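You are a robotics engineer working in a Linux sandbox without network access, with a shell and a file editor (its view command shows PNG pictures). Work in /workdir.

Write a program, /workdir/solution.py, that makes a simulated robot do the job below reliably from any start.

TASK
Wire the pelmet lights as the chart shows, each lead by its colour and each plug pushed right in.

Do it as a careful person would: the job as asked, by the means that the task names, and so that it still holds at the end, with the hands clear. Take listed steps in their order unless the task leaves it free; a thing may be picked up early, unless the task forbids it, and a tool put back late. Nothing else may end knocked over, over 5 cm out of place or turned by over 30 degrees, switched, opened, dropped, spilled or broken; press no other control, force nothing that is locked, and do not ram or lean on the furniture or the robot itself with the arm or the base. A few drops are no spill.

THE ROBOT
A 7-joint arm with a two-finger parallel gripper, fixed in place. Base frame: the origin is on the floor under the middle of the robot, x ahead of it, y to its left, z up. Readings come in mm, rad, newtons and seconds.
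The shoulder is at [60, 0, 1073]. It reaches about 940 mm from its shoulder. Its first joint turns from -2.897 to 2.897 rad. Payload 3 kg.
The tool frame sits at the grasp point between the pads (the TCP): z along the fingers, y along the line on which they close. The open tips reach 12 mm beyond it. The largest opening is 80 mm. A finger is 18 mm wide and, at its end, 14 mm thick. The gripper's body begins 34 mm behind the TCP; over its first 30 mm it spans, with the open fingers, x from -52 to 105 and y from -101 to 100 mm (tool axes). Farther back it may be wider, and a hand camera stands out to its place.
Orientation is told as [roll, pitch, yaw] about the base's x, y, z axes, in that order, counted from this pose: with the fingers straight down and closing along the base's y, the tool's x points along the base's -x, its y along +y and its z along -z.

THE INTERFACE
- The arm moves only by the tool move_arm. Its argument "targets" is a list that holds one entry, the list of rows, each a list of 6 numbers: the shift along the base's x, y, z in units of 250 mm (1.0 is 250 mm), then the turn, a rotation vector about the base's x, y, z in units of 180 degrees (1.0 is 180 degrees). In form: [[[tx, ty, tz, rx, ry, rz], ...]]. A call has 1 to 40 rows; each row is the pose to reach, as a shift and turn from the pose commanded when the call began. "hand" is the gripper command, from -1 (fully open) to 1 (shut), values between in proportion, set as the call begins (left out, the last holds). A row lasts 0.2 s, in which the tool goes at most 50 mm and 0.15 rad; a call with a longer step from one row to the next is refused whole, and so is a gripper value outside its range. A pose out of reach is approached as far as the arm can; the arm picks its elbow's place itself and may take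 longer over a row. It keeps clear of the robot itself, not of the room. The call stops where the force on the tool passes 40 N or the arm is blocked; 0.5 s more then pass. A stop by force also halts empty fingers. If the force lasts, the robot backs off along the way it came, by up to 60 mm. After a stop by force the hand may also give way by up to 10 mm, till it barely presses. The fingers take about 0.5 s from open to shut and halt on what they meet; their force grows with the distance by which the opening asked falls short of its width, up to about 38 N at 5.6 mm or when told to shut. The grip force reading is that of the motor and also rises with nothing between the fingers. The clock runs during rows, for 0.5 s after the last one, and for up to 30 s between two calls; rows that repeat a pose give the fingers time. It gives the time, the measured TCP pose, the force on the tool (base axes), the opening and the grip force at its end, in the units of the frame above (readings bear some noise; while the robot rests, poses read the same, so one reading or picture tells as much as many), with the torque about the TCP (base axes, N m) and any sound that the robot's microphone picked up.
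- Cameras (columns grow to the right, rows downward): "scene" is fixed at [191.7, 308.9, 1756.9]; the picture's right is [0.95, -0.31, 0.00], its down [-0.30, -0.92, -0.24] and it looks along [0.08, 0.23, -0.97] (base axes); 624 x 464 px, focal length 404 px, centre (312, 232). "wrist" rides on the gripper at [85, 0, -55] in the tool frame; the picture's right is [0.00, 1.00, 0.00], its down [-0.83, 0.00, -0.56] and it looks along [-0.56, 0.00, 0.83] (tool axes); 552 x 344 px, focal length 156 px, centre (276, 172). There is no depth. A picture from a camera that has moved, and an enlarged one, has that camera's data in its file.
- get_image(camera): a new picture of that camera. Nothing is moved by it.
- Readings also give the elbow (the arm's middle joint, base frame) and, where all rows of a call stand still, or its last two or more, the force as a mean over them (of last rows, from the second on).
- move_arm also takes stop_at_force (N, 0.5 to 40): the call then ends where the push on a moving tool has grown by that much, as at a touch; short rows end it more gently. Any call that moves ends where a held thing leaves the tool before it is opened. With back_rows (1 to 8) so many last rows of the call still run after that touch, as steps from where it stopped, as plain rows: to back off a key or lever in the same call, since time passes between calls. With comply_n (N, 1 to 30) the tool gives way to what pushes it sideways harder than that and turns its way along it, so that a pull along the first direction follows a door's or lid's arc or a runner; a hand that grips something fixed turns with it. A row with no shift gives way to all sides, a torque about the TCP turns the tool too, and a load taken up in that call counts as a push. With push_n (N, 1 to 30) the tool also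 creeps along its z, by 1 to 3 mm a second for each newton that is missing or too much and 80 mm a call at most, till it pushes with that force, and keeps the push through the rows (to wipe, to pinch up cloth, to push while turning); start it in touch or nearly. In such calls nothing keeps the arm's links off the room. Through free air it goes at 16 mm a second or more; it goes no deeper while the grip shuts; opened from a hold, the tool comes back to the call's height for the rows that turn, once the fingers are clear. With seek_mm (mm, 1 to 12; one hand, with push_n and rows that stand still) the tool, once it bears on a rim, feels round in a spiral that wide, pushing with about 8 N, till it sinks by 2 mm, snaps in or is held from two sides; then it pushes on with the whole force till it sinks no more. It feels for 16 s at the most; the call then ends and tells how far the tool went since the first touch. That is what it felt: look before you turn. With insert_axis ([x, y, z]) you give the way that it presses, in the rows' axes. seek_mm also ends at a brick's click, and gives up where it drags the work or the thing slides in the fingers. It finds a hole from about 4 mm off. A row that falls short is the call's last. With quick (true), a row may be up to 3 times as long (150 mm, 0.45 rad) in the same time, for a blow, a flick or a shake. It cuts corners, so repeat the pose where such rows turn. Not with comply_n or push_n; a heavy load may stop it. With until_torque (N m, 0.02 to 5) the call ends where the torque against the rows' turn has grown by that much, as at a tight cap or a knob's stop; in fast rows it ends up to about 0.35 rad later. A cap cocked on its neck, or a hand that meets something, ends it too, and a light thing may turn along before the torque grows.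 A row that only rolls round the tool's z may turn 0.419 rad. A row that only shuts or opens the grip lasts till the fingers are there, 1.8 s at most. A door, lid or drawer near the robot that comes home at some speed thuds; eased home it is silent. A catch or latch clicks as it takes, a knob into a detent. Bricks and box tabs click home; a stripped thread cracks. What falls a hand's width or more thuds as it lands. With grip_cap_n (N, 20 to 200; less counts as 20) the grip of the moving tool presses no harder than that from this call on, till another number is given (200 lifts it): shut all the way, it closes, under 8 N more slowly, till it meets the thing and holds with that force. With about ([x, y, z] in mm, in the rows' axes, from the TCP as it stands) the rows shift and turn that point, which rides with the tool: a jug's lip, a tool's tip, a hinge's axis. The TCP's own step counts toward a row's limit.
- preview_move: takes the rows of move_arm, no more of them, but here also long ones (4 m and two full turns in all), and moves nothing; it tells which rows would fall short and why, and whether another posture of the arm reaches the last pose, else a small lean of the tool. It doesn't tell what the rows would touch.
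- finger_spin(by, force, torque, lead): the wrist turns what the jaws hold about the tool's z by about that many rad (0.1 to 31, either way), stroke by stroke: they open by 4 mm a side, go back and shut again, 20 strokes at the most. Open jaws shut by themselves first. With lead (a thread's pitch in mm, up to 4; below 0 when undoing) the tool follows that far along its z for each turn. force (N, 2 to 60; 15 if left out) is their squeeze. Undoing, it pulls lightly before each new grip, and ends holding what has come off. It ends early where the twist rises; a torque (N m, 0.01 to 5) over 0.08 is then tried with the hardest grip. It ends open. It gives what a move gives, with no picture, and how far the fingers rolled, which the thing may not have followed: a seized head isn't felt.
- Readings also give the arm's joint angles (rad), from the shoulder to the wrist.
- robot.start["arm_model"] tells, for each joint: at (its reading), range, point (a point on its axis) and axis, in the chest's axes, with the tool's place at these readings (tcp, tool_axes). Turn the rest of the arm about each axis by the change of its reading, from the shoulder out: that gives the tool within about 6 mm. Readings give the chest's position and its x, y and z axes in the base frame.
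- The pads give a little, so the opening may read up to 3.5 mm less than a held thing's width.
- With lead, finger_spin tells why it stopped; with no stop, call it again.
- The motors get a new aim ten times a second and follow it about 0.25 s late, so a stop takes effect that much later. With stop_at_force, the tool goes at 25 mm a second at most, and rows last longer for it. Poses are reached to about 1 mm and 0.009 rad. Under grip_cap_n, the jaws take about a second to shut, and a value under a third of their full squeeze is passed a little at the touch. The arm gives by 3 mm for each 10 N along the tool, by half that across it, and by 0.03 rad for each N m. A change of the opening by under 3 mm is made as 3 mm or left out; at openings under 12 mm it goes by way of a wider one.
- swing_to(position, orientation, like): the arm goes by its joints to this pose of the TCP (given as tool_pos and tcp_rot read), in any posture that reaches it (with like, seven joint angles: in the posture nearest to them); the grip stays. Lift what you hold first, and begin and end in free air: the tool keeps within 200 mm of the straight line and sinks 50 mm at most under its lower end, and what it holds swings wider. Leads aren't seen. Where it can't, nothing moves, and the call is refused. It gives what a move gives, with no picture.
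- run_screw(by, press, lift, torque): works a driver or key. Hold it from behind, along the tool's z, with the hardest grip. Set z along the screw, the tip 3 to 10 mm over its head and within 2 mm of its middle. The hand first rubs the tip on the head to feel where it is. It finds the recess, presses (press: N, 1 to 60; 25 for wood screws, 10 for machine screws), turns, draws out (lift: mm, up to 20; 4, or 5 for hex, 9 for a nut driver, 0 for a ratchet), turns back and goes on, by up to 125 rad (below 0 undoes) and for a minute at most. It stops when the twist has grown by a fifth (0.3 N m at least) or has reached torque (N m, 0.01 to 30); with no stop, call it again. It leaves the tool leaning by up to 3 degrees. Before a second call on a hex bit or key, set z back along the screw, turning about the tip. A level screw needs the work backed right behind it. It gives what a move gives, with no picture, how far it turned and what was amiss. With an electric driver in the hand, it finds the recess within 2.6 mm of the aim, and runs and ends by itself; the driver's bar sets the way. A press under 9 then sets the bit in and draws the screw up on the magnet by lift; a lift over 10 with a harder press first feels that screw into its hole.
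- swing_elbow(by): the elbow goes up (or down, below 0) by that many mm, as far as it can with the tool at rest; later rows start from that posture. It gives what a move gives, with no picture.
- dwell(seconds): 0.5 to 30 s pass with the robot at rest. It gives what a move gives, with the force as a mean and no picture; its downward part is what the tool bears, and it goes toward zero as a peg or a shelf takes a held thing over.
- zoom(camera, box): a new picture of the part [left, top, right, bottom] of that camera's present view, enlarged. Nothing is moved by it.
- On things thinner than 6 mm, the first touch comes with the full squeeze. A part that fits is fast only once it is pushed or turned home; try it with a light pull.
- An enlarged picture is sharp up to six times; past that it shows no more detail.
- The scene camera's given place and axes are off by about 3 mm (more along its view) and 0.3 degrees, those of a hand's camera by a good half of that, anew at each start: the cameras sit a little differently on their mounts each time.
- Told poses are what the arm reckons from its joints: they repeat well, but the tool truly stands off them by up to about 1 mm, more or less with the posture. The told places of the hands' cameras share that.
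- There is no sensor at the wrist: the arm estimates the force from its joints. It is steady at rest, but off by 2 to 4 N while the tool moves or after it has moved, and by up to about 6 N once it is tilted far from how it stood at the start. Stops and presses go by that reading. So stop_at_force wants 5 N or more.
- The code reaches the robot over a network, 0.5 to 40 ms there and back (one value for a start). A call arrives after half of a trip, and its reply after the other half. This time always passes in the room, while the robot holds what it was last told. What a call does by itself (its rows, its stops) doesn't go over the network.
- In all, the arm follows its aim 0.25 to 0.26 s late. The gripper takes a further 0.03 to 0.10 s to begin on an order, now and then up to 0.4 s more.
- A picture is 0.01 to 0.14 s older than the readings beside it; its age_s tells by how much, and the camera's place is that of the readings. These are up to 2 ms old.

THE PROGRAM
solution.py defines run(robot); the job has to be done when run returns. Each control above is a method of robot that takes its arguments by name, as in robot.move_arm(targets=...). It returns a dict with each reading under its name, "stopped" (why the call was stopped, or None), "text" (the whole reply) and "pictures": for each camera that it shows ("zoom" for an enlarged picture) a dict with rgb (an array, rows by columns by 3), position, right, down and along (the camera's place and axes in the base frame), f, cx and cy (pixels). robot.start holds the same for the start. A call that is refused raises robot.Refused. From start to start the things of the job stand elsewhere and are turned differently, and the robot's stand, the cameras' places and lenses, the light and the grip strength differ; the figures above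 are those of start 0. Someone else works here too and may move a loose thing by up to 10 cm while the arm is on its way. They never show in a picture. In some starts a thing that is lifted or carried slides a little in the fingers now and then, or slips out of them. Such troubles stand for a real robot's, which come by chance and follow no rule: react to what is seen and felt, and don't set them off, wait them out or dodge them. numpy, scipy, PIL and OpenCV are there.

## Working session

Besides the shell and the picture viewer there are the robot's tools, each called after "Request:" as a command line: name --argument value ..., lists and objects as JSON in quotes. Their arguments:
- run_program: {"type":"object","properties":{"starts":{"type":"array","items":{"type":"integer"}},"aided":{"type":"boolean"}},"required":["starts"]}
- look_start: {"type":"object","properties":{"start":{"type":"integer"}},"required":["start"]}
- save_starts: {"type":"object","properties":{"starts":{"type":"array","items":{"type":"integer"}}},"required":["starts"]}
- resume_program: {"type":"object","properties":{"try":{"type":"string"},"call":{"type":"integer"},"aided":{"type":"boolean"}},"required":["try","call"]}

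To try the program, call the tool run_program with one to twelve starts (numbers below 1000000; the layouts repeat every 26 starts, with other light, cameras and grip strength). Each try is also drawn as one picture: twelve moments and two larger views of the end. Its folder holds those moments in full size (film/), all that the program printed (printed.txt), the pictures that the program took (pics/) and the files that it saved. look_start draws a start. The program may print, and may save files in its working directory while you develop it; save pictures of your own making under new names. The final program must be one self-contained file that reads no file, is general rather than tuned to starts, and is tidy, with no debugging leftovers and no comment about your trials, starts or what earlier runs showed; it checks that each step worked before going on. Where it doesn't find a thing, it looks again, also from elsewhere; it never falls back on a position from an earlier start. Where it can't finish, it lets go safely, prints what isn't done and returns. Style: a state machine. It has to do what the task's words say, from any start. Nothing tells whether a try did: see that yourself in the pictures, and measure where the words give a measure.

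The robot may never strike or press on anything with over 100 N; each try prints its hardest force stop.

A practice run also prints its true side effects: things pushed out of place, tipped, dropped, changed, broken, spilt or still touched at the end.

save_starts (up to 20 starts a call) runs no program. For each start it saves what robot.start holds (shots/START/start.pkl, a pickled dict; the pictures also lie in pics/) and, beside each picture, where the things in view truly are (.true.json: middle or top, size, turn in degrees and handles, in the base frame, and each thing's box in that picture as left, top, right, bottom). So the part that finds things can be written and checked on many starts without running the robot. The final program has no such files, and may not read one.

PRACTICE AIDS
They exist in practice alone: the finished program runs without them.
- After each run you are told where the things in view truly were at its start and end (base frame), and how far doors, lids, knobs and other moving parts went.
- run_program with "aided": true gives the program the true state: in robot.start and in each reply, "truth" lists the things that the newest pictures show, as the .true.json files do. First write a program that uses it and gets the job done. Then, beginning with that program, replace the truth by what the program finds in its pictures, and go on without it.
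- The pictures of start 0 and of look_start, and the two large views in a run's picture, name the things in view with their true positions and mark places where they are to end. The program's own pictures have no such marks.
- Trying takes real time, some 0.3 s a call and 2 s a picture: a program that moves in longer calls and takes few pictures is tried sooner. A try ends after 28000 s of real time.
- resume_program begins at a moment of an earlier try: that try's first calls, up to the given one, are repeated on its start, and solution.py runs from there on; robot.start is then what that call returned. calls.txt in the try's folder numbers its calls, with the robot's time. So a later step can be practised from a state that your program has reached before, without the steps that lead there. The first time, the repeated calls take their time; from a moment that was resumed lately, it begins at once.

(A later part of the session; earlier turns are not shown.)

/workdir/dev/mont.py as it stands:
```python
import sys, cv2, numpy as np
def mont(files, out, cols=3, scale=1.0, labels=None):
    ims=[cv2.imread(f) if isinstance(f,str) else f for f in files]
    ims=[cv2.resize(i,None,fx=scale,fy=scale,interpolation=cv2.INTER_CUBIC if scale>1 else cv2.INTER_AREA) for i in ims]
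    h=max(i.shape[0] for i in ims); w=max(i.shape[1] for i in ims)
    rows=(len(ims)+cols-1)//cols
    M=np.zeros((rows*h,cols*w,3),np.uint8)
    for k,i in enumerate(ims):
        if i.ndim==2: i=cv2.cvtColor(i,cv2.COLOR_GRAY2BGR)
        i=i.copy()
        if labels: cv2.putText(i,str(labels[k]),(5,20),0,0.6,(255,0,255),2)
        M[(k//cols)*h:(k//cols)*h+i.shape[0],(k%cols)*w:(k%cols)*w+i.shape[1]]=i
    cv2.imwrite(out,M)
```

```bash
cd /workdir && cat src/p5_table.py
```

```text
# ------------------------------------------------------------------------------ plugs in pictures

def blurred(image, sigma):
    return cv2.GaussianBlur(image.astype(np.float32), (0, 0), sigma)


def disc(radius):
    return cv2.getStructuringElement(cv2.MORPH_ELLIPSE, (2 * radius + 1, 2 * radius + 1))


def widened(mask, radius):
    return cv2.dilate(mask.astype(np.uint8), disc(radius)) > 0


def mean_around(image, where, sigma):
    """The image's local mean over the pixels `where`."""
    return ((blurred(image * where, sigma) + 1e-3 * (image * where).sum() / (where.sum() + 1))
            / (blurred(where, sigma) + 1e-3))


def lead_masks(rgb):
    """Where each lead's colour shows, where the green table does, and where a pin may glint."""
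    hue, saturation, value = hue_saturation_value(rgb)
    chroma = saturation * value
    tinted = (saturation > 0.45) & (value > 28) & (chroma > 0.42 * cv2.dilate(chroma, disc(2)))
    masks = {"red": tinted & ((hue < 24) | (hue > 335)), "blue": tinted & (hue > 192) & (hue < 250),
             "yellow": tinted & (hue > 36) & (hue < 68)}
    coloured = masks["red"] | masks["blue"] | masks["yellow"]
    red, green, blue = cv2.split(blurred(rgb, 0.6))
    greenness = green - (red + blue) / 2
    masks["table"] = (hue > 85) & (hue < 185) & (greenness > 0.12 * green + 2)
    light, tint = (image / (mean_around(image, masks["table"], 9) + 1) for image in (green, greenness))
    masks["black"] = ~widened(coloured, 2) & (tint + 0.5 * light < 0.8) & (light < 1.3)
    masks["pin"] = ~coloured & (light > 1.3) & (greenness < 0.12 * green)
    return masks


@dataclass(frozen=True, eq=False)
class Plug:
    """A plug: the middle of its body, where its pin points, and how far the pin is raised."""
    colour: str
    at: np.ndarray
    heading: float
    pitch: float = 0.0

    def point(self, along):
        return self.at + along * (np.cos(self.pitch) * towards(self.heading) + np.sin(self.pitch) * Z)

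    def surroundings(self, reach):
        return self.at + grid([-reach, reach], [-reach, reach], [-reach / 2, reach / 2])


ROUNDING = 2.0


def body_edges():
    """Points on the edges of the plug's body, less its rounding; each edge's direction and its corner."""
    half = np.array([SHOULDER, PLUG_HALF_WIDTH, PLUG_HALF_WIDTH]) - ROUNDING
    rows = []
    for axis, count in ((0, 8), (1, 4), (2, 4)):
        direction = np.eye(3)[axis]
        for corner in np.insert(grid([-1, 1], [-1, 1]), axis, 0, axis=1):
            rows += [(half * (corner + t * direction), direction, corner) for t in np.linspace(-1, 1, count)]
    return np.array(rows).transpose(1, 0, 2)


BODY_EDGES = body_edges()


def outline_match(view, mask, poses, margin):
    """For each pose (x, y, z, heading, pitch), the share of the body's outline that bounds the mask."""
    points, directions, corners = BODY_EDGES
    axes = Rotation.from_euler("ZY", poses[:, 3:] * [1, -1]).as_matrix()
    rays = unit(points - (view.at - poses[:, None, :3]) @ axes)
    normals = np.cross(rays, directions)
    weights = np.linalg.norm(normals, axis=2)
    normals *= (np.sign((normals * corners).sum(2)) / (weights + 1e-6))[..., None]
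    weights *= (normals * corners).min(2) > -0.02
    inside, outside = (view.sample(mask, poses[:, None, :3] + (points + r * normals) @ axes.transpose(0, 2, 1))
                       for r in (ROUNDING - margin, ROUNDING + margin))
    return (weights * inside * (1 - outside)).sum(1) / weights.sum(1)


def fit_plug(sights, guess, spread):
    """The plug near the guess whose outline fits the (view, mask) pairs best, and how well (up to 1).

    `spread` holds the first steps of the search: along the plug, across it, up, turning and pitching.
    """
    pose = np.r_[guess.at, guess.heading, guess.pitch]
    steps = grid(*[[0, -s, s] if s else [0] for s in spread])
    steps[:, :3] = Frame(yaw=guess.heading).to_base(steps[:, :3])
    for scale, margin in ((1, 2.4), (0.5, 1.6), (0.25, 1.0), (0.1, 0.6)):
        soft = [(view, blurred(mask, 0.5 * margin * view.focal / np.linalg.norm(view.at - guess.at)))
                for view, mask in sights]
        for _ in range(6):
            poses = pose + scale * steps
            scores = np.mean([outline_match(view, mask, poses, margin) for view, mask in soft], 0)
            pose = poses[scores.argmax()]
            if scores.argmax() == 0:
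                break
    match = min(outline_match(view, mask.astype(np.float32), pose[None], 1.8)[0] for view, mask in sights)
    return Plug(guess.colour, pose[:3], *pose[3:]), match


# ------------------------------------------------------------------------------ the table from above

MAP_CORNER = np.array([-470.0, -350.0, 3.0])
MAP = plane(MAP_CORNER, X, Y, 920, 362, 1.0)


def on_map(image, points):
    """The values of a map (1 mm to a pixel) at the points; 0 outside it."""
    cells = np.round(points[..., :2] - MAP_CORNER[:2]).astype(int)
    within = np.all((cells >= 0) & (cells < image.shape[::-1]), -1)
    return image[cells[..., 1] * within, cells[..., 0] * within] * within


def body_templates():
    """For each heading: a filter that answers to a plug's body, but less to a wider heap."""
    offsets = plane(-18 * (X + Y), X, Y, 37, 37, 1.0)
    for heading in rad(np.arange(0, 180, 15)):
        along, across = np.abs(offsets @ towards(heading)), np.abs(offsets @ towards(heading + FACING))
        body, beside = (along < 12) & (across < 6), (along < 12) & (across > 11) & (across < 14)
        yield heading, (body / body.sum() - 0.3 * beside / beside.sum()).astype(np.float32)


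class Survey:
    """The table as the views from above show it: a map of each lead, and its loose plugs."""

    def __init__(self, views, plugs_in):
        self.views, self.plugs_in = views, plugs_in
        self.masks = [lead_masks(view.rgb) for view in views]
        layers = [self._layers(view, masks) for view, masks in zip(views, self.masks)]
        nearest = np.argmin([np.abs(MAP[..., 0] - view.at[0]) for view in views], 0)
        self.maps = {name: np.choose(nearest, [layer[name] for layer in layers]) for name in layers[0]}
        self.table = self._table_top()
        self.maps = {name: layer & self.table for name, layer in self.maps.items()}
        self.edge_distance = cv2.distanceTransform(np.pad(self.table, ((1, 0), (1, 1))).astype(np.uint8),
                                                   cv2.DIST_L2, 5)[1:, 1:-1]
        self.plugs = {colour: self._find_plugs(colour) for colour in COLOURS}

    @staticmethod
    def _layers(view, masks):
        layers = {name: view.sample(mask.astype(np.float32), MAP) > 0.5 for name, mask in masks.items()}
        others = widened(layers["red"] | layers["blue"] | layers["yellow"] | layers["pin"], 3)
        green = view.sample(blurred(view.rgb[..., 1], 0.5), MAP)
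        light = np.minimum(green / (mean_around(green, layers["table"] & ~others, 12) + 1), 1)
        light[others] = 0
        thin = light < 0.76 * cv2.morphologyEx(light, cv2.MORPH_CLOSE, disc(5))
        layers["black"] |= thin & ~others
        return layers

    def _table_top(self):
        green = cv2.morphologyEx(self.maps["table"].astype(np.uint8), cv2.MORPH_OPEN, disc(6))
        if not green.any():
            raise Trouble("the table does not show")
        top = cv2.fillConvexPoly(np.zeros_like(green), cv2.convexHull(cv2.findNonZero(green)), 1)
        return cv2.erode(top, disc(2)) > 0

    def nearest_view(self, point):
        return int(np.argmin([abs(view.at[0] - point[0]) for view in self.views]))

    def outline(self, plug, margin):
        """The part of the map that the plug covers, as the nearest view sees it."""
        body = Frame(plug.at, plug.heading).to_base(grid(*[[-h, h] for h in (SHOULDER, 7, 7)]))
        view = self.views[self.nearest_view(plug.at)]
        corners = view.on_plane(view.project(np.vstack([body, plug.point(PIN_TIP), plug.point(RELIEF_END)])), 2, 3)
        hull = cv2.convexHull(np.round(corners - MAP_CORNER)[:, :2].astype(np.int32))
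        return widened(cv2.fillConvexPoly(np.zeros(MAP.shape[:2], np.uint8), hull, 1), margin)

    def _find_plugs(self, colour):
        seated = [plug for plug in self.plugs_in.values() if plug.colour == colour]
        mask = self.maps[colour].copy()
        for plug in seated:
            mask &= ~self.outline(plug, 5)
        headings, filters = zip(*body_templates())
        answers = np.array([cv2.filter2D(mask.astype(np.float32), -1, f) for f in filters])
        best, found = answers.max(0), []
        for _ in range(5):
            cell = np.unravel_index(best.argmax(), best.shape)
            if best[cell] < 0.6:
                break
            guess = Plug(colour, MAP[cell] + 4 * Z, headings[answers[:, cell[0], cell[1]].argmax()])
            n = self.nearest_view(guess.at)
            plug, match = fit_plug([(self.views[n], self.masks[n][colour])], guess, (2, 2, 0, rad(8), 0))
            best[self.outline(guess, 4)] = 0
            if match > 0.45 and all(np.linalg.norm(plug.at - other.at) > 12 for _, other in found):
                ends = [(self._points_ahead(p, n), p) for p in (plug, replace(plug, heading=plug.heading + np.pi))]
                found.append((match, max(ends, key=lambda end: end[0])[1]))
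        return [plug for _, plug in sorted(found, key=lambda f: -f[0])][:2 - len(seated)]

    def _points_ahead(self, plug, n):
        """How much speaks for the pin lying ahead and the cable behind."""
        def share(name, first, last):
            line = np.array([[plug.point(along) for along in np.linspace(first, last, 8)]])
            return self.views[n].sample(widened(self.masks[n][name], 1).astype(np.float32), line).mean()

        return share("pin", 16, 25) + share(plug.colour, -18, -28) + share(plug.colour, -28, -38)

    def others(self, colour):
        return np.any([self.maps[c] for c in COLOURS if c != colour], 0)

    def trace(self, plug, step=6.0, beams=150):
        """The cable's course from the plug on: places and headings, `step` apart, as far as it shows."""
        own = np.clip(1.5 * blurred(self.maps[plug.colour], 1.2), 0, 1)
        worth = np.maximum(2 * own - 1, np.where(widened(self.others(plug.colour), 4) | ~self.table, -0.15, -1))
        worth = np.pad(worth[:-1], ((0, 1), (0, 0))) + 0.15
        view = self.views[self.nearest_view(plug.at)]
        start = view.on_plane(view.project(plug.point(RELIEF_END)), 2, 3)
        turns = rad(np.array([0, -6, 6, -13, 13, -22, 22, -33, 33]))
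        paths, scores, best = np.array([[[*start, plug.heading + np.pi]]]), np.zeros(1), (0.0, None)
        for _ in range(int(CABLE_LENGTH / step)):
            headings = paths[:, -1, 3:] + turns
            ahead = paths[:, -1, None, :3] + step * towards(headings)
            gain = sum(on_map(worth, ahead - back * towards(headings)) - 0.15 for back in (0, step / 2)) / 2
            totals = (scores[:, None] + gain - 2.5 * turns ** 2).ravel()
            ends = np.c_[ahead.reshape(-1, 3), headings.ravel()]
            order = np.argsort(-totals)
            _, distinct = np.unique(np.round(ends[order] / [2, 2, 1, 0.2]), axis=0, return_index=True)
            keep = order[np.sort(distinct)[:beams]]
            paths, scores = np.concatenate([paths[keep // len(turns)], ends[keep, None]], 1), totals[keep]
            if scores[0] > best[0] or best[1] is None:
                best = scores[0], paths[0]
        return best[1]

    def course_from(self, plug):
        """As `trace`, with each place's distance along the lead from the plug's middle."""
        path = self.trace(plug)
        return np.c_[path, -RELIEF_END + 6.0 * np.arange(len(path))]

    def course_from_hidden_plug(self, colour):
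        """The course of a lead from where it goes out of sight, or None if no end of it shows."""
        ends = self.plugs[colour] + [plug for plug in self.plugs_in.values() if plug.colour == colour]
        if not ends:
            return None
        path = self.trace(ends[0])[::-1] + [0, 0, 0, np.pi]
        unseen = np.clip(CABLE_LENGTH - 6.0 * len(path), 0, 150)
        return np.c_[path, unseen - RELIEF_END + 6.0 * np.arange(len(path))][:-18 if not self.plugs[colour] else -3]
```

```bash
cd /workdir && cat src/p6_plan.py src/p7_hands.py
```

```text
# ------------------------------------------------------------------------------- choosing a grip

HOVER = 70.0
STIFF_LENGTH = 66.0  # held this near its plug, a cable carries the plug without sagging much


@dataclass(frozen=True, eq=False)
class Grip:
    """A place to take hold of a lead: on the plug itself, or on the cable `slack` behind its middle.

    The hand faces the way the plug points, or with `reverse` the other way, and is turned from that
    by `twist`. The fingers turn the lead by that much as they shut.
    """
    colour: str
    pose: Pose
    opening: float
    plug: Plug
    slack: float
    twist: float
    reverse: bool

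    @property
    def to_plug(self):
        return self.pose.heading + np.pi * self.reverse


def plug_grip(plug, twist=0.0, lean=LEAN, reverse=False):
    heading = plug.heading + twist + np.pi * reverse
    at = plug.at - GRIP_BEHIND_MIDDLE * lean / LEAN * towards(heading)
    at[2] = max(plug.at[2] - PLUG_HALF_WIDTH, 0) + fingertip_height(lean) + 1.7
    return Grip(plug.colour, Pose(at, heading, lean), 24 + 28 * abs(np.sin(twist)), plug, 0.0, twist, reverse)


def cable_grip(plug, place, slack, twist, lean, reverse):
    """`place` holds a point of the cable and the heading in which it leads away from the plug."""
    heading = place[3] + np.pi + twist + np.pi * reverse
    at = np.r_[place[:2], fingertip_height(lean) + 1]
    opening = 12 + (4.5 + 18 * abs(np.sin(twist))) / np.cos(twist)
    return Grip(plug.colour, Pose(at, heading, lean), opening, plug, slack, twist, reverse)


def socket_pose(k, lean, roll, gap, tip=None):
    """The hand's pose with the pin's tip `gap` before the socket; `tip` is told in the tool's axes."""
    pose = Pose(np.zeros(3), FACING, lean, roll)
    if tip is None:
        tip = np.array([GRIP_BEHIND_MIDDLE + PIN_TIP, 0, -GRIP_ABOVE_AXIS]) @ Pose(0, 0.0, lean).axes
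    return pose.shifted(SOCKETS[k] - gap * Y - pose.axes @ tip)


def distance_to(mask):
    return cv2.distanceTransform((~mask).astype(np.uint8), cv2.DIST_L2, 5)


def stroke(points, width):
    """The part of the map under a line through the points."""
    line = np.round(points[:, :2] - MAP_CORNER[:2]).astype(np.int32)
    return cv2.polylines(np.zeros(MAP.shape[:2], np.uint8), [line], False, 1, width) > 0


def patches(at, heading, along, across):
    """For each place and heading, a patch of points (places by points by 3)."""
    offsets = grid(along, across)
    return (at[:, None] + offsets[:, :1] * towards(heading)[:, None]
            + offsets[:, 1:] * towards(heading + FACING)[:, None])


class Planner:
    """Weighs the ways to take hold of a lead in a survey, and where to bring it."""

    def __init__(self, arm, survey, tried):
        self.arm, self.survey, self.tried = arm, survey, tried
        self.leads = np.any([survey.maps[colour] for colour in COLOURS], 0)

    def _used(self, at, heading):
        """How often the hand was near these poses already, to no good."""
        return sum((np.linalg.norm((at - p.at)[..., :2], axis=-1) < 20) & (np.abs(wrap(heading - p.heading)) < 0.4)
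                   for p in self.tried)

    def _crowding(self, grip, room):
        """0 where the fingers have ample room, above 1 where they would meet something."""
        wide = grip.opening / 2 + 15
        zone = patches(grip.pose.at[None], np.array([grip.pose.heading]),
                       np.linspace(-10, 10, 8) + 8 * np.sin(grip.pose.lean), np.linspace(-wide, wide, 25))
        nearness = 1 - on_map(1 - np.minimum(room / 5, 1), zone)
        return 1 - nearness.min() + 20 * np.mean(nearness == 0)

    def _workable(self, grip):
        arm = self.arm
        return arm.fits(grip.pose, grip.opening, 5) and arm.way_to(grip.pose, grip.opening) is not None

    def socket_roll(self, k, lean):
        """The least roll with which the hand reaches the socket, or None."""
        for roll in rad([0, 7, -7, 14, -14, 20, -20, 26, -26]):
            if all(self.arm.fits(socket_pose(k, lean, roll, gap).shifted(up * Z), 26, 0) for gap, up in
                   ((-10, 0), (14, 0), (14, 50))) and self.arm.posture(socket_pose(k, lean, roll, -20)) is not None:
                return roll
        return None

    def plug_grips(self, plug, twists, leans, ways):
        room = distance_to(self.leads & ~self.survey.outline(plug, 3) & ~stroke(self.survey.trace(plug)[:3], 10))
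        grips = [plug_grip(plug, twist, lean, reverse) for twist in twists for lean in leans for reverse in ways]
        return [(self._crowding(grip, room) + abs(grip.twist) + 0.7 * self._used(grip.pose.at, grip.pose.heading), grip)
                for grip in grips]

    def grip_to_plug_in(self, plug, limit):
        """The best grip from which the plug can be plugged in and its cost, or None."""
        grips = self.plug_grips(plug, rad([0, 12, -12, 24, -24, 33, -33]), [LEAN], [False])
        return next(((cost, grip) for cost, grip in sorted(grips, key=lambda g: g[0])
                     if cost < limit and self._workable(grip)), None)

    def grips_to_move(self, plug, course):
        """Grips near the plug that the hand can make, the best first. `course` is the cable from the plug on."""
        leans = rad([0, 25, -25])
        grips = [] if plug.at is None else self.plug_grips(plug, rad([0, 18, -18, 35, -35]), leans, [False, True])
        for n in range(1, len(course), 2):
            place, slack = course[n, :4], course[n, 4]
            if slack > 420 or not on_map(widened(self.survey.maps[plug.colour], 1), place):
                continue
            own = stroke(course[max(n - 6, 0):n + 7], 11)
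            room = distance_to(self.leads & ~own)
            for twist, lean, reverse in grid(rad([0, 20, -20, 38, -38, 55, -55]), leans, [0, 1]):
                grip = cable_grip(plug, place, slack, twist, lean, bool(reverse))
                cost = (0.3 + slack / 120 + 0.6 * (slack > STIFF_LENGTH) + twist ** 2 + 0.2 * abs(lean)
                        + 0.7 * self._used(grip.pose.at, grip.pose.heading) + self._crowding(grip, room))
                grips.append((cost + 0.3 * (np.sin(grip.to_plug) > np.sin(grip.to_plug - twist) + 0.1), grip))
        return (grip for _, grip in sorted(grips, key=lambda g: g[0]) if self._workable(grip))

    def way_to_lay(self, grip, course):
        """Waypoints that bring the held lead's plug to where it is easy to take, or None."""
        stiff = grip.slack <= STIFF_LENGTH
        if stiff:
            spots = grid(np.arange(-320, 361, 20), np.arange(-270, -89, 20), [7], rad(np.arange(0, 360, 20)))
            plugs, headings = spots[:, :3], spots[:, 3]
            hands = plugs - grip.slack * towards(headings)
            effort = 0.35 * np.abs(wrap(headings - grip.to_plug + grip.twist))
        else:
            hands = grid(np.arange(-400, 401, 20), np.arange(-300, -119, 20), [7])
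            line = course[0, :3] * [1, 1, 0] + 7 * Z - hands
            headings = np.arctan2(line[:, 1], line[:, 0])
            plugs = hands + grip.slack * towards(headings)
            pull = np.linalg.norm(line, axis=1) - grip.slack
            effort = np.clip(1 - pull / 70, 0, None) + 2 * np.clip(1 - np.sin(headings), 0, None) * (course[0, 1] > -60)
        moving = stroke(course[course[:, 4] < grip.slack + 160], 24)
        if grip.plug.at is not None:
            moving |= self.survey.outline(grip.plug, 4)
        near = 1 - np.minimum(distance_to(self.leads & ~moving) / 25, 1)
        crowd = on_map(near, patches(plugs, headings, np.linspace(-25, 30, 6), np.linspace(-30, 30, 7)))
        under = on_map(near, patches(hands, headings, [-10, 10], np.linspace(-25, 25, 6)))
        rim = np.minimum(on_map(self.survey.edge_distance, plugs) - 45, on_map(self.survey.edge_distance, hands) - 12)
        costs = (1.5 * crowd.max(1) + 3 * crowd.mean(1) + under.mean(1) + np.clip(-rim / 15, 0, None) + effort
                 + np.linalg.norm(hands - grip.pose.at, axis=1) / 350 + 0.5 * self._used(plugs, headings))
        for seated in self.survey.plugs_in.values():
            if seated.colour == grip.colour:
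                costs[np.linalg.norm(hands - seated.at, axis=1) > CABLE_LENGTH - grip.slack - 40] = np.inf
        checked = 0
        for n in np.argsort(costs)[:1500]:
            laid = [plug_grip(Plug(grip.colour, plugs[n], headings[n] + off)) for off in rad([0, -12, 12])]
            if not np.isfinite(costs[n]) or checked > 12:
                break
            if stiff and not (all(self.arm.room.hand_clearance(g.pose, 30) > 18 for g in laid) and all(
                    self.arm.posture(g.pose.shifted(up * Z)) is not None for g in laid for up in (0, HOVER))):
                continue
            way = self._carrying_way(grip, course, hands[n], headings[n])
            checked += 1
            if way:
                log("lay", "stiff" if stiff else "draw", Plug(grip.colour, plugs[n], headings[n]), costs[n])
                return way
        return None

    def _carrying_way(self, grip, course, at, to_plug):
        """Out from under the modules at first, then over the other leads and down, drawing the plug straight."""
        start, lean = grip.pose, grip.pose.lean
        plug_y = start.at[1] + grip.slack * np.sin(grip.to_plug) if grip.slack <= STIFF_LENGTH else -100
        out = start.shifted(np.array([0, -np.clip(plug_y + 45, 5, 90), 7]))
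        end = Pose(np.r_[at[:2], start.at[2] + 1], to_plug + np.pi * grip.reverse, lean)
        for end in (end, replace(end, lean=0.0)) if grip.slack else (end,):
            before = end.shifted(20 * towards(to_plug) + 14 * Z)
            way = self.arm.way_to(before, 15, start=out, height=75)
            if way and self.arm.way_is_clear([start, out], 15) and self.arm.way_is_clear(
                    [before, end, end.shifted(HOVER * Z)], 26):
                return [out, *way, end]
        return None

# ------------------------------------------------------------------------------------ the handwork

STANDOFF = 12.0
HOME = SHOULDER - PIN_TIP


def seated_plug(k, colour):
    return Plug(colour, SOCKETS[k] - SHOULDER * Y, FACING)


def mask_before_module(view, colour):
    """Where a plug of the colour shows against a white module."""
    if colour != "black":
        return lead_masks(view.rgb)[colour]
    value = hue_saturation_value(view.rgb)[2]
    return value < 0.3 * np.percentile(value, 85)


class Hands:
    """Takes hold of leads, lays them down and plugs them in, checking each step."""

    def __init__(self, arm):
        self.arm = arm

    def take(self, grip):
        """Gives how far the hand stands from where the grip was planned."""
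        self.arm.travel(grip.pose.shifted(HOVER * Z), opening=grip.opening)
        return (self._take_cable if grip.slack else self._take_plug)(grip) - grip.pose.at

    def _take_plug(self, grip):
        """Look from two heights, for the plug may have been moved or lie on a cable; then shut on it."""
        arm, plug, sights = self.arm, grip.plug, []
        for spread in ((3, 3, 0, rad(6), 0), (2, 1, 2, rad(3), rad(4))):
            view = arm.look(plug.surroundings(36))
            sights.append((view, lead_masks(view.rgb)[plug.colour]))
            plug, match = fit_plug(sights, plug, spread)
            log("hover", plug, match)
            pose = plug_grip(plug, grip.twist, grip.pose.lean, grip.reverse).pose
            if match < 0.45 or not arm.fits(pose, grip.opening, 1):
                raise Trouble(f"the {plug.colour} plug is not where it was seen")
            arm.go(pose.shifted(24 * Z))
        if arm.feel(pose, 8, 4) and arm.measured.at[2] > pose.at[2] + 3:
            raise Trouble("a finger came down on something")
        width = arm.set_opening(0)
        log("shut", width)
        if not 11.5 < width < 15:
            raise Trouble(f"the fingers shut to {width:.0f} mm, which is no plug")
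        return pose.at

    def _take_cable(self, grip):
        """Look once more, go down till the fingertips touch the table, and shut."""
        arm, pose = self.arm, grip.pose
        spot = np.r_[pose.at[:2], 2.5]
        across = spot + np.arange(-10, 10.1, 0.5)[:, None] * towards(pose.heading + FACING - grip.twist)
        view = arm.look(spot + grid([-36, 36], [-36, 36], [0]))
        cable = view.sample(lead_masks(view.rgb)[grip.colour].astype(np.float32), across[None])[0] > 0.5
        if cable.sum() < 4:
            raise Trouble(f"the {grip.colour} lead is not where it was seen")
        pose = replace(pose, at=np.r_[np.median(across[cable], 0)[:2], pose.at[2]])
        if not arm.fits(pose, grip.opening, 1):
            raise Trouble(f"the {grip.colour} lead lies too near the board")
        arm.go(pose.shifted(18 * Z))
        arm.feel(pose.shifted(-5 * Z), 7, 3)
        log("cable off by", pose.at - grip.pose.at, "down", arm.measured.at[2] - pose.at[2] + 1)
        if arm.measured.at[2] > pose.at[2] + 8:
            raise Trouble("a finger came down on something")
        width = arm.set_opening(0)
        log("shut", width)
        if not 0.8 < width < 12:
            raise Trouble(f"the fingers shut to {width:.0f} mm, which is no cable")
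        return pose.at

    def lay(self, way):
        arm = self.arm
        arm.go(*way[:-1], step=22)
        arm.feel(way[-1], 8, 4)
        log("laid", arm.reading["opening"])
        self.let_go()

    def let_go(self):
        """Open the fingers and draw them straight back."""
        arm = self.arm
        arm.set_opening(max(24, arm.reading["opening"]))
        pose = arm.pose
        back = -pose.axes[:, 2] if pose.lean > 0 and pose.at[2] > 40 else Z
        arm.go(pose.shifted(35 * back), step=12)
        arm.settle()

    def _held_plug(self, grip):
        """How the plug sits in the fingers: its pin's tip in the tool's axes, and its pitch."""
        pose = self.arm.measured
        level = Pose(0, 0.0, grip.pose.lean).axes
        axes = pose.axes @ level.T
        plug = Plug(grip.colour, np.array([GRIP_BEHIND_MIDDLE, 0, -GRIP_ABOVE_AXIS]), 0.0)
        view = self.arm.look(pose.at + plug.surroundings(16) @ axes.T).told_in(pose.at, axes)
        sights = [(view, mask_before_module(view, grip.colour))]
        plug, match = fit_plug(sights, plug, (3, 1, 2, 0, rad(5)))
        log("held", plug, match, self.arm.reading["opening"])
        if match < 0.2 or self.arm.reading["opening"] < 11:
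            raise Trouble(f"the {grip.colour} plug has slipped")
        return plug.point(PIN_TIP) @ level, plug.pitch

    def plug_in(self, grip, k, roll):
        arm, lean = self.arm, grip.pose.lean
        arm.go(arm.pose.shifted(8 * Z), arm.pose.shifted(22 * Z - 20 * towards(arm.pose.heading)), step=10)
        arm.travel(socket_pose(k, lean, roll, STANDOFF), step=25)
        tip, pitch = self._held_plug(grip)
        lean = np.clip(lean - pitch, rad(18), rad(31))
        if abs(grip.pose.lean - pitch - lean) > rad(5):
            raise Trouble(f"the {grip.colour} plug sits askew in the fingers")
        arm.go(socket_pose(k, lean, roll, 6, tip), step=6)
        arm.feel(socket_pose(k, lean, roll, HOME - 3, tip), 8)
        gap = lambda: -(arm.measured.at + arm.measured.axes @ tip)[1]
        log("felt", gap())
        snapped = arm.snapped
        for force in (22, 30):
            if not snapped:
                snapped = arm.push(force, seek=4)
                log("pushed", force, gap(), snapped, arm.reading["force"], arm.measured.at + arm.measured.axes @ tip - SOCKETS[k])
        return snapped
```

```bash
cd /workdir && cat src/p8_job.py dev/log.py dev/dl.py dev/sv.py dev/x4.py
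```

```text
# ------------------------------------------------------------------------------- the state machine

class Job:
    """Each state is a method that does one step and gives the next state."""

    MOST_ROUNDS = 60

    def __init__(self, robot):
        self.arm = Arm(robot)
        self.hands = Hands(self.arm)
        self.plugs_in = self.arm.room.plugs_in
        self.chart = None
        self.rounds = 0
        self.tried = []
        self.moves = dict.fromkeys(COLOURS, 0)

    def run(self):
        state = self.find_board
        while state:
            try:
                state = state()
            except Trouble as trouble:
                log("TROUBLE", trouble)
                state = self.recover

    def find_board(self):
        arm = self.arm
        frame, score = find_board(arm.look(camera="scene"))
        if score < 1.8:
            p = arm.pose
            bearing = arm.kinematics.bearing(p.at) + 0.8
            arm.go(p.at_height(1250), Pose(arm.kinematics.shoulder * [1, 1, 0] + 380 * towards(bearing) + 1250 * Z, p.heading + 0.8))
            frame, score = find_board(arm.look(camera="scene"))
        arm.frame = frame
        self.chart = read_chart(arm.look(CHART_SHEET[::100, ::124].reshape(-1, 3), "scene"))
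        return self.measure_sockets

    def measure_sockets(self):
        arm, views = self.arm, []
        for x, y, z, turn, lean in ((-170, -130, 130, 0, 25), (-60, -150, 140, 55, 10), (-110, -120, 170, 0, -20),
                                    (110, -120, 170, 0, -20), (60, -150, 140, -55, 10), (170, -130, 130, 0, 25)):
            arm.travel(Pose(np.array([x, y, z], float), FACING + rad(turn), rad(lean)), height=140)
            views.append(arm.look())
        board, arm.camera_errors["wrist"] = locate_sockets(views)
        arm.frame = arm.frame.moved(board[:3], board[3])
        log("FRAME", str([float(v) for v in (*arm.frame.origin, arm.frame.yaw)]))
        log("CAM", str(arm.camera_errors["wrist"].tolist()))
        log(self.chart)
        return self.survey

    def empty_sockets(self, colour):
        return [k for k, wanted in enumerate(self.chart) if wanted == colour and k not in self.plugs_in]

    def survey(self):
        arm, views = self.arm, []
        self.rounds += 1
        if self.rounds > self.MOST_ROUNDS:
            return None
        for x in np.array([200, 0, -200]) * np.sign(arm.pose.at[0] + 0.01):
            arm.travel(Pose(np.array([x, -122, 290.0]), FACING, rad(-15)))
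            views.append(arm.look(grid([x - 260, x + 260], [-335, 20], [0])))
        self.table = Survey(views, self.plugs_in)
        log("SURVEY", self.rounds, *[p for c in COLOURS for p in self.table.plugs[c]])
        dump(self.table, self.rounds)
        return self.choose if len(self.plugs_in) < len(SOCKETS) else None

    def choose(self):
        table, planner = self.table, Planner(self.arm, self.table, self.tried)
        ready, hard = [], []
        for rank, colour in enumerate(("black", "yellow", "red", "blue")):
            sockets = self.empty_sockets(colour)
            for plug in table.plugs[colour]:
                found = planner.grip_to_plug_in(plug, 1.2 + 0.4 * self.moves[colour])
                if found:
                    ready.append((rank - 4 * (len(sockets) == 1) + 0.3 * found[0], found[1]))
                else:
                    hard.append((plug.at[1] > -115, plug, table.course_from(plug)))
            if len(table.plugs[colour]) < len(sockets):
                course = table.course_from_hidden_plug(colour)
                if course is not None:
                    hard.append((True, Plug(colour, None, 0.0), course))
        hard.sort(key=lambda h: (not h[0], self.moves[h[1].colour] // 4, h[2][0, 1]))
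        for urgent, plug, course in hard:
            if ready and not (urgent and self.moves[plug.colour] < 4):
                continue
            for _, grip in zip(range(6), planner.grips_to_move(plug, course)):
                self.way = planner.way_to_lay(grip, course)
                if self.way:
                    self.grip = grip
                    log("MOVE", grip.colour, grip.pose, "slack", grip.slack, "twist", np.degrees(grip.twist), grip.reverse)
                    return self.move_lead
        for _, grip in sorted(ready, key=lambda r: r[0]):
            for k in sorted(self.empty_sockets(grip.colour), key=lambda k: -abs(SOCKETS[k, 0])):
                self.grip, self.socket, self.roll = grip, k, planner.socket_roll(k, grip.pose.lean)
                if self.roll is not None:
                    log("PLUG", grip.plug, "twist", np.degrees(grip.twist), "to", SOCKET_NAMES[k], np.degrees(self.roll))
                    return self.plug_in
        log("nothing to do")
        return None

    def move_lead(self):
        self.moves[self.grip.colour] += 1
        self.tried.append(self.grip.pose)
        off = self.hands.take(self.grip)
        self.hands.lay([self.way[0].shifted(off), *self.way[1:]])
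        return self.survey

    def plug_in(self):
        self.tried.append(self.grip.pose)
        self.hands.take(self.grip)
        if self.hands.plug_in(self.grip, self.socket, self.roll):
            self.hands.let_go()
            self.plugs_in[self.socket] = seated_plug(self.socket, self.grip.colour)
            self.moves[self.grip.colour] = 0
            self.tried.clear()
            return self.survey
        raise Trouble("no snap")

    def recover(self):
        arm = self.arm
        if arm.pose.at[2] > 40 and arm.opening == 0:
            arm.move(arm.pose.shifted(-25 * Y), step=8)
            arm.travel(Pose(np.r_[arm.pose.at[0], -150, 22], FACING, LEAN), step=25)
        self.hands.let_go()
        return self.survey


def run(robot):
    Job(Counted(robot)).run()


LINES = [0]


def log(*a):
    LINES[0] += 1
    if LINES[0] > 3000: raise SystemExit("dev cap")
    def f(v):
        if isinstance(v, Plug): return f"{v.colour}({v.at[0]:.1f},{v.at[1]:.1f},{v.at[2]:.1f} h{np.degrees(wrap(v.heading)):.0f} p{np.degrees(v.pitch):.1f})"
        if isinstance(v, Pose): return f"({v.at[0]:.1f},{v.at[1]:.1f},{v.at[2]:.1f} h{np.degrees(wrap(v.heading)):.0f} l{np.degrees(v.lean):.0f} r{np.degrees(v.roll):.0f})"
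        if isinstance(v, np.ndarray): return str(np.round(v, 1).tolist())
        if isinstance(v, (float, np.floating)): return f"{v:.2f}"
        return str(v)
    with open("log.txt", "a") as o: o.write(f"[{CALLS[0]}] " + " ".join(f(v) for v in a) + "\n")


CALLS = [0]


class Counted:
    def __init__(s, r): s.r = r; s.start = r.start; s.Refused = r.Refused
    def __getattr__(s, n):
        def call(**k):
            CALLS[0] += 1
            import time
            CALLS.append(time.time()) if len(CALLS) == 1 else None
            if CALLS[0] > 900 or time.time() - CALLS[1] > 2400: raise SystemExit("dev cap")
            out = getattr(s.r, n)(**k)
            m = [l for l in out["text"].split("\n") if "heard" in l]
            st = out.get("stopped") or ""
            if m or (st and "as much as was asked" not in st and "it sank" not in st): log("   <", st[:70], m, out.get("force"))
            return out
        return call


PAINT={"black":(255,0,255),"red":(0,0,255),"blue":(255,128,0),"yellow":(0,255,255)}
def draw_survey(S,traces=True):
    base=np.zeros(MAP.shape,np.uint8)
    nearest=np.argmin([np.abs(MAP[...,0]-v.at[0]) for v in S.views],0)
    for n,v in enumerate(S.views): base[nearest==n]=np.clip(v.sample(v.rgb,MAP)*1.5,0,255)[nearest==n]
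    o=base[:,:,::-1].copy()
    for k,c in PAINT.items():
        if k in S.maps: o[S.maps[k]]=(np.array(c)*0.6)
    P=lambda p:tuple(int(round(t)) for t in (p[:2]-MAP_CORNER[:2]))
    for c in COLOURS:
        for k,p in enumerate(S.plugs[c]):
            cv2.arrowedLine(o,P(p.point(-14)),P(p.point(30)),(255,255,255),1,tipLength=0.2)
        ends=S.plugs[c]+[p for p in S.plugs_in.values() if p.colour==c]
        if traces and ends:
            t=S.trace(ends[0])
            for q in t: cv2.circle(o,P(q),1,(0,255,0),-1)
    return o[::-1].copy()

def dump(S,n):
    import pickle
    cv2.imwrite(f"s{n:02d}.png",draw_survey(S))
import sys,json,glob,pickle,time,re,os
sys.path.insert(0,'/workdir/dev')
from mont import mont
exec(''.join(open(f).read() for f in sorted(glob.glob('/workdir/src/p[0-9]*.py'))))
def pic(f):
    j=json.load(open(f.replace('.png','.json')))
    c={k:(np.array(v) if isinstance(v,list) else v) for k,v in j.items()}
    c['rgb']=cv2.imread(f)[:,:,::-1].copy()
    return c
def frame_of(d):
    m=re.search(r'FRAME (\[.*\])',open(d+('/log.txt' if os.path.exists(d+'/log.txt') else '/printed.txt')).read()); v=json.loads(m.group(1)); return Frame(v[:3],v[3])
def pics(d): return sorted(glob.glob(d+'/pics/*.png'))
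class Fake:
    def __init__(s,i): s.start=pickle.load(open(f'/workdir/shots/{i}/start.pkl','rb'))
def fake_arm(i):
    a=Arm(Fake(i)); b=json.load(open('/workdir/dev/trueboards.json'))[str(i)]; a.frame=Frame([b[0],b[1],740],rad(b[2])); return a
def cam_of(d):
    m=re.search(r'CAM (\[.*\])',open(d+('/log.txt' if os.path.exists(d+'/log.txt') else '/printed.txt')).read()); return np.array(json.loads(m.group(1)))
PAINT={'black':(255,0,255),'red':(0,0,255),'blue':(255,128,0),'yellow':(0,255,255),'metal':(255,255,255)}
def paint(masks,base):
    o=(base[:,:,::-1]*0.7).astype(np.uint8).copy()
    for k,c in PAINT.items():
        if k in masks: o[masks[k]>0.5]=c
    return o
def draw_survey(S,traces=True):
    base=np.zeros(MAP.shape,np.uint8)
    nearest=np.argmin([np.abs(MAP[...,0]-v.at[0]) for v in S.views],0)
    for n,v in enumerate(S.views): base[nearest==n]=np.clip(v.sample(v.rgb,MAP)*1.5,0,255)[nearest==n]
    o=base[:,:,::-1].copy()
    for k,c in PAINT.items():
        if k in S.maps: o[S.maps[k]]=(np.array(c)*0.6)
    P=lambda p:tuple(int(round(t)) for t in (p[:2]-MAP_CORNER[:2]))
    for c in COLOURS:
        for k,p in enumerate(S.plugs[c]):
            cv2.arrowedLine(o,P(p.point(-14)),P(p.point(30)),(255,255,255),1,tipLength=0.2)
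        ends=S.plugs[c]+[p for p in S.plugs_in.values() if p.colour==c]
        if traces and ends:
            t=S.trace(ends[0])
            for q in t: cv2.circle(o,P(q),1,(0,255,0),-1)
    return o[::-1].copy()

def log(*a): pass
def call_pic(d,n):
    "picture taken by call n"
    fs=pics(d)[2:]; calls=[int(l.split()[0]) for l in open(d+'/calls.txt') if l.split()[-1] in('zoom','get_image')]
    return fs[calls.index(n)]
def draw_plug(im,view,plug,col=(0,255,0)):
    R=Rotation.from_euler('ZY',[plug.heading,-plug.pitch]).as_matrix()
    P=grid([-12,12],[-5,5],[-5,5]); sph=unit(np.random.RandomState(0).randn(60,3))*2
    px=view.project(plug.at+(P[:,None]+sph).reshape(-1,3)@R.T)
    cv2.polylines(im,[cv2.convexHull(np.round(px).astype(np.int32))],True,col,1)
import sys,glob,cv2
sys.path.insert(0,'/workdir/dev')
from mont import mont
d=glob.glob(f'/workdir/runs/{sys.argv[1]}')[0]
fs=sorted(glob.glob(d+'/s[0-9]*.png'))
a,b=(int(sys.argv[2]),int(sys.argv[3])) if len(sys.argv)>2 else (1,99)
fs=fs[a-1:b]
mont(fs,'/workdir/dev/m0.png',3 if len(fs)>6 else 2,0.66 if len(fs)>6 else 0.9,labels=[f[-6:-4] for f in fs])
def truth(arm,colour):
    r=arm.robot.get_image(camera='wrist')
    m=arm.measured
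    return [arm.frame.from_base(t['centre'])-m.at for t in r.get('truth',[]) if t['name']==colour+' plug' and np.linalg.norm(arm.frame.from_base(t['centre'])-m.at)<40]
def run(robot):
    job=Job(Counted(robot)); arm=job.arm; H=job.hands
    job.find_board(); job.measure_sockets(); job.survey()
    pl=Planner(arm,job.table,[])
    plug=min(job.table.plugs['blue'],key=lambda p:p.at[1])
    g=pl.grip_to_plug_in(plug,3)[1]; H.take(g)
    arm.go(arm.pose.shifted(20*Z))
    k=4
    arm.travel(socket_pose(k,LEAN,0,STANDOFF),step=25)
    tip,pitch=H._held_plug(g); log('truth rel',*truth(arm,'blue'))
    for dz in (1.5,0,-1.5,-3):
        arm.go(socket_pose(k,LEAN,0,4,tip).shifted(dz*Z),step=5)
        f0=np.array(arm.reading['force']); out=[]
        for gap in (1,-1,-3,-5,-6,-7):
            arm.move(socket_pose(k,LEAN,0,gap,tip).shifted(dz*Z),step=1)
            m=arm.measured; e=m.at+m.axes@tip-SOCKETS[k]
            out.append(np.r_[e[1:],((np.array(arm.reading['force'])-f0)@arm.frame.axes)[1:]])
        log('dz',dz,*out,*truth(arm,'blue'))
    dz=-1.5
    arm.go(socket_pose(k,LEAN,0,4,tip).shifted(dz*Z),step=5)
    for gap in np.arange(-6,-20,-1.0):
        st=arm.move(socket_pose(k,LEAN,0,gap,tip).shifted(dz*Z),step=1)
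        m=arm.measured; e=m.at+m.axes@tip-SOCKETS[k]
        log(gap,e,(np.array(arm.reading['force'])-f0)@arm.frame.axes,arm.snapped)
        if st or arm.snapped: break
    log('truth rel',*truth(arm,'blue'),arm.measured)
```

```bash
cd /workdir && cat build.sh; cat src/p0_head.py src/p1_room.py; ls runs; ls shots | head -40; nproc
```

```text
#!/bin/bash
# usage: build.sh [more files to append]
cd /workdir; cat src/p[0-9]*.py "$@" > solution.py
python3 -m py_compile solution.py && wc -l solution.py
"""Wire the pelmet lights as the chart shows.

A state machine finds the board, measures its sockets and reads the chart. It then surveys the table
again and again, and each time either plugs in one plug or lays a lead where its plug can be taken.

Lengths are in mm, angles in rad. Once the board is found, everything is in the board's frame: the
origin lies on the table under the middle of the sockets' faces, x runs along the board (to the right
as one faces it), y into it, z up.
"""
from copy import copy
from dataclasses import dataclass, field, replace

import cv2
import numpy as np
from scipy.optimize import least_squares, minimize
from scipy.spatial.transform import Rotation

rad = np.radians
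X, Y, Z = np.eye(3)
COLOURS = ("black", "red", "blue", "yellow")

# The board as it is built. Its place and each socket are measured before use.
BENCH_HEIGHT = 740.0
MODULES = ((-343, -277), (-250, -130), (-99, 99), (152, 218), (277, 343))
SOCKET_NAMES = ("SINK", "OUT", "IN", "1", "2", "3", "HOB", "SHELF")
SOCKETS = np.array([[x, 0.0, 52.0] for x in (-310, -160, -69, -23, 23, 69, 185, 310)])
LAMPS = (-310, 185, 310)
CHART_FOOT, CHART_TOP = np.array([0.0, 72, 140]), np.array([0.0, 228, 405])

# A plug, along its axis from the middle of its body: shoulder, pin tip, end of the strain relief.
SHOULDER, PIN_TIP, RELIEF_END = 14.0, 24.0, -24.0
PLUG_HALF_WIDTH = 7.0
CABLE_LENGTH = 555.0

# The grip for plugging in: the hand leans back from the pin, so that it passes over the modules' top
# edge while its camera, which trails behind, still clears the table.
LEAN = rad(25)
GRIP_BEHIND_MIDDLE, GRIP_ABOVE_AXIS = 5.0, 10.0
FACING = np.pi / 2


class Trouble(Exception):
    """A step did not work; the state machine recovers and goes on."""


# ---------------------------------------------------------------------------------------- geometry

def wrap(angle):
    return (angle + np.pi) % (2 * np.pi) - np.pi


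def unit(v):
    return v / np.linalg.norm(v, axis=-1, keepdims=True)


def towards(angle):
    """Level unit vector(s) of a heading."""
    return np.stack([np.cos(angle), np.sin(angle), np.zeros_like(angle)], -1)


def grid(*axes):
    """All combinations of the given values, one to a row."""
    return np.stack(np.meshgrid(*axes, indexing="ij"), -1).reshape(-1, len(axes)).astype(float)


class Frame:
    """An upright frame, told in the robot's base frame."""

    def __init__(self, origin=(0, 0, 0), yaw=0.0):
        self.origin, self.yaw = np.array(origin, float), float(yaw)
        self.axes = Rotation.from_euler("z", yaw).as_matrix()

    def to_base(self, points):
        return self.origin + points @ self.axes.T

    def from_base(self, points):
        return (np.asarray(points, float) - self.origin) @ self.axes

    def moved(self, shift, turn):
        return Frame(self.to_base(np.asarray(shift, float)), self.yaw + turn)


FINGERS_DOWN = np.diag([-1.0, 1.0, -1.0])


@dataclass(frozen=True, eq=False)
class Pose:
    """The hand's pose. It faces along `heading` with the camera behind it, leans back by `lean`
    and is rolled about the heading by `roll`."""
    at: np.ndarray
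    heading: float
    lean: float = 0.0
    roll: float = 0.0

    @property
    def axes(self):
        return Rotation.from_euler("ZXY", [self.heading, self.roll, -self.lean]).as_matrix() @ FINGERS_DOWN

    @staticmethod
    def from_axes(at, axes):
        heading, roll, pitch = Rotation.from_matrix(axes @ FINGERS_DOWN).as_euler("ZXY")
        return Pose(at, heading, -pitch, roll)

    def shifted(self, by):
        return replace(self, at=self.at + by)

    def at_height(self, z):
        return replace(self, at=np.r_[self.at[:2], z])

    def line_to(self, other, step, turn):
        """Poses from here (left out) to `other`, at most `step` and `turn` apart."""
        a, b = (np.r_[p.at, p.heading, p.lean, p.roll] for p in (self, other))
        n = int(np.ceil(max(np.linalg.norm((b - a)[:3]) / step, np.linalg.norm((b - a)[3:]) / turn, 1)))
        return [Pose(v[:3], *v[3:]) for v in np.linspace(a, b, n + 1)[1:]]


# ------------------------------------------------------------------------- what the arm could hit

def block_edges(bottom, top, spacing=6.0):
    """Points along the edges of a block, given by four corners of each of two opposite faces."""
    bottom, top = np.array(bottom, float), np.array(top, float)
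    pairs = [*zip(bottom, top), *zip(bottom, np.roll(bottom, 1, 0)), *zip(top, np.roll(top, 1, 0))]
    return np.vstack([np.linspace(a, b, 2 + int(np.linalg.norm(b - a) / spacing)) for a, b in pairs])


def slab(x0, x1, y0, y1, z):
    return [(x0, y0, z), (x1, y0, z), (x1, y1, z), (x0, y1, z)]


def hand_body():
    """The gripper's body, the box on its front and the camera behind it (tool frame)."""
    camera = [(96, -48), (111, -69), (89, -84), (74, -62)]
    return np.vstack([
        block_edges(slab(-14, 14, -101, 100, -35), slab(-21, 21, -103, 102, -45)),
        block_edges(slab(-21, 21, -103, 102, -45), slab(-26, 26, -103, 102, -95), 10),
        block_edges(slab(-21, 21, 30, 102, -95), slab(-21, 21, 30, 102, -126), 12),
        block_edges(slab(-52, -28, -17, 17, -44), slab(-52, -28, -17, 17, -86)),
        block_edges([(x, -14, z) for x, z in camera], [(x, 14, z) for x, z in camera])])


HAND_BODY = hand_body()
FINGER = np.vstack([block_edges(slab(-9.5, 9.5, 0, 14, 12.5), slab(-9.5, 9.5, 0, 15, -8)),
                    block_edges(slab(-9.5, 9.5, 0, 15, -8), slab(-11, 11, 5, 27, -35))])


def fingertip_height(lean):
    """The TCP's height when the fingertips touch the table."""
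    return 12.5 * np.cos(lean) + 9.5 * abs(np.sin(lean))


class Room:
    """The board, the chart, the neighbouring workplace and the plugs that are in, as boxes."""

    def __init__(self):
        self.boxes = [(x0, 0, 30, x1, 40, 104) for x0, x1 in MODULES]
        self.boxes += [(x - 32, 21, 104, x + 32, 40, 167) for x in LAMPS]
        self.boxes += [(-397, 36, 0, 397, 300, 167), (-390, 15, 0, -345, 40, 28), (345, 15, 0, 390, 40, 28)]
        steps = np.linspace(CHART_FOOT, CHART_TOP, 7)
        self.boxes += [(-220, a[1] - 12, 0, 220, 300, b[2] + 10) for a, b in zip(steps, steps[1:])]
        self.boxes += [(455, -330, 0, 1000, 300, 200)]
        self.plugs_in = {}

    def distance(self, points):
        """How far each point is from the nearest box (below 0 inside one)."""
        plugs = [np.r_[SOCKETS[k] - [8, 42, 9], SOCKETS[k] + [8, 0, 9]] for k in self.plugs_in]
        boxes = np.array(self.boxes + plugs)
        out = np.maximum(boxes[:, :3] - points[:, None], points[:, None] - boxes[:, 3:])
        return (np.linalg.norm(np.maximum(out, 0), axis=2) + np.minimum(out.max(2), 0)).min(1)

    def hand_clearance(self, pose, opening):
        finger = FINGER + opening / 2 * Y
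        points = pose.at + np.vstack([HAND_BODY, finger, finger * [1, -1, 1]]) @ pose.axes.T
        return min(self.distance(points).min(), points[:len(HAND_BODY), 2].min())


class Kinematics:
    """The arm's joints, from the model that the robot gives (base frame)."""

    def __init__(self, start):
        model, chest = start["arm_model"], np.array(start["chest position"])
        self.rest, self.limits = np.array(model["at"]), np.array(model["range"])
        self.points, self.joint_axes = chest + model["point"], unit(np.array(model["axis"]))
        self.tcp, self.tool_axes = chest + model["tcp"], np.array(model["tool_axes"]).T
        self.shoulder = self.points[0]

    def forward(self, joints):
        """The TCP, the tool's axes, and a point and the axis of each joint."""
        turns = Rotation.from_rotvec(self.joint_axes * (joints - self.rest)[:, None]).as_matrix()
        turn, shift, points, axes = np.eye(3), np.zeros(3), [], []
        for point, axis, step in zip(self.points, self.joint_axes, turns):
            points.append(turn @ point + shift)
            axes.append(turn @ axis)
            shift, turn = shift + turn @ (point - step @ point), turn @ step
        return turn @ self.tcp + shift, turn @ self.tool_axes, np.array(points), np.array(axes)

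    def bearing(self, at):
        return np.arctan2(*(at - self.shoulder)[1::-1])

    def wrist_turn(self, at, heading):
        """The heading as seen from the shoulder, counted within the range of the last joint."""
        middle = -self.limits[6].mean()
        return middle + wrap(heading - self.bearing(at) - middle)

    def solve(self, at, axes):
        """Joint angles for a pose, elbow up and clear of the joints' ends; None if there are none."""
        heading = Pose.from_axes(at, axes).heading
        joints = np.array([self.bearing(at), 0.4, 0, 2.0, 0, 0.8, -self.wrist_turn(at, heading)])
        low, high = self.limits[:, 0] + 0.08, self.limits[:, 1] - 0.08
        low[3] = 0.75
        for n in range(30):
            tcp, tool, points, joint_axes = self.forward(joints)
            error = np.r_[(at - tcp) / 300, Rotation.from_matrix(axes @ tool.T).as_rotvec()]
            if n > 7 and np.linalg.norm(error) < 0.003:
                return joints
            jacobian = np.vstack([np.cross(joint_axes, tcp - points).T / 300, joint_axes.T])
            inverse = jacobian.T @ np.linalg.inv(jacobian @ jacobian.T + 1e-3 * np.eye(6))
            elbow_up = -joints * [0, 0, 0.6, 0, 0.05, 0, 0] * (n < 7)
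            step = inverse @ error + elbow_up - inverse @ (jacobian @ elbow_up)
            joints = np.clip(joints + step / max(1, np.abs(step).max() / 0.5), low, high)
        return None

    def link_balls(self, joints):
        """Middles and radii of balls that cover the wrist and the forearm."""
        tcp, tool, points, axes = self.forward(joints)
        wrist, elbow = points[5], points[3]
        middles = [tcp - d * tool[:, 2] for d in (135, 190, 250)]
        middles += [wrist + d * axes[5] for d in (-70, 0, 70)]
        middles += [wrist + t * (elbow - wrist) for t in (0.25, 0.5, 0.75)]
        return np.array(middles), np.array([50, 52, 55, 62, 62, 62, 95, 80, 70])

004_start12
005_start4
006_start4
007_start4
008_start4
009_start12
009_start24
009_start25
009_start3
009_start7
009_start8
010_start12
010_start14
010_start19
010_start20
010_start23
010_start3
010_start7
010_start9
011_start13
011_start4
012_start0
012_start13
012_start24
013_start0
013_start13
013_start24
0
1
10
11
12
13
14
15
16
17
18
19
2
20
21
22
23
24
25
3
4
5
6
7
8
9
2
```

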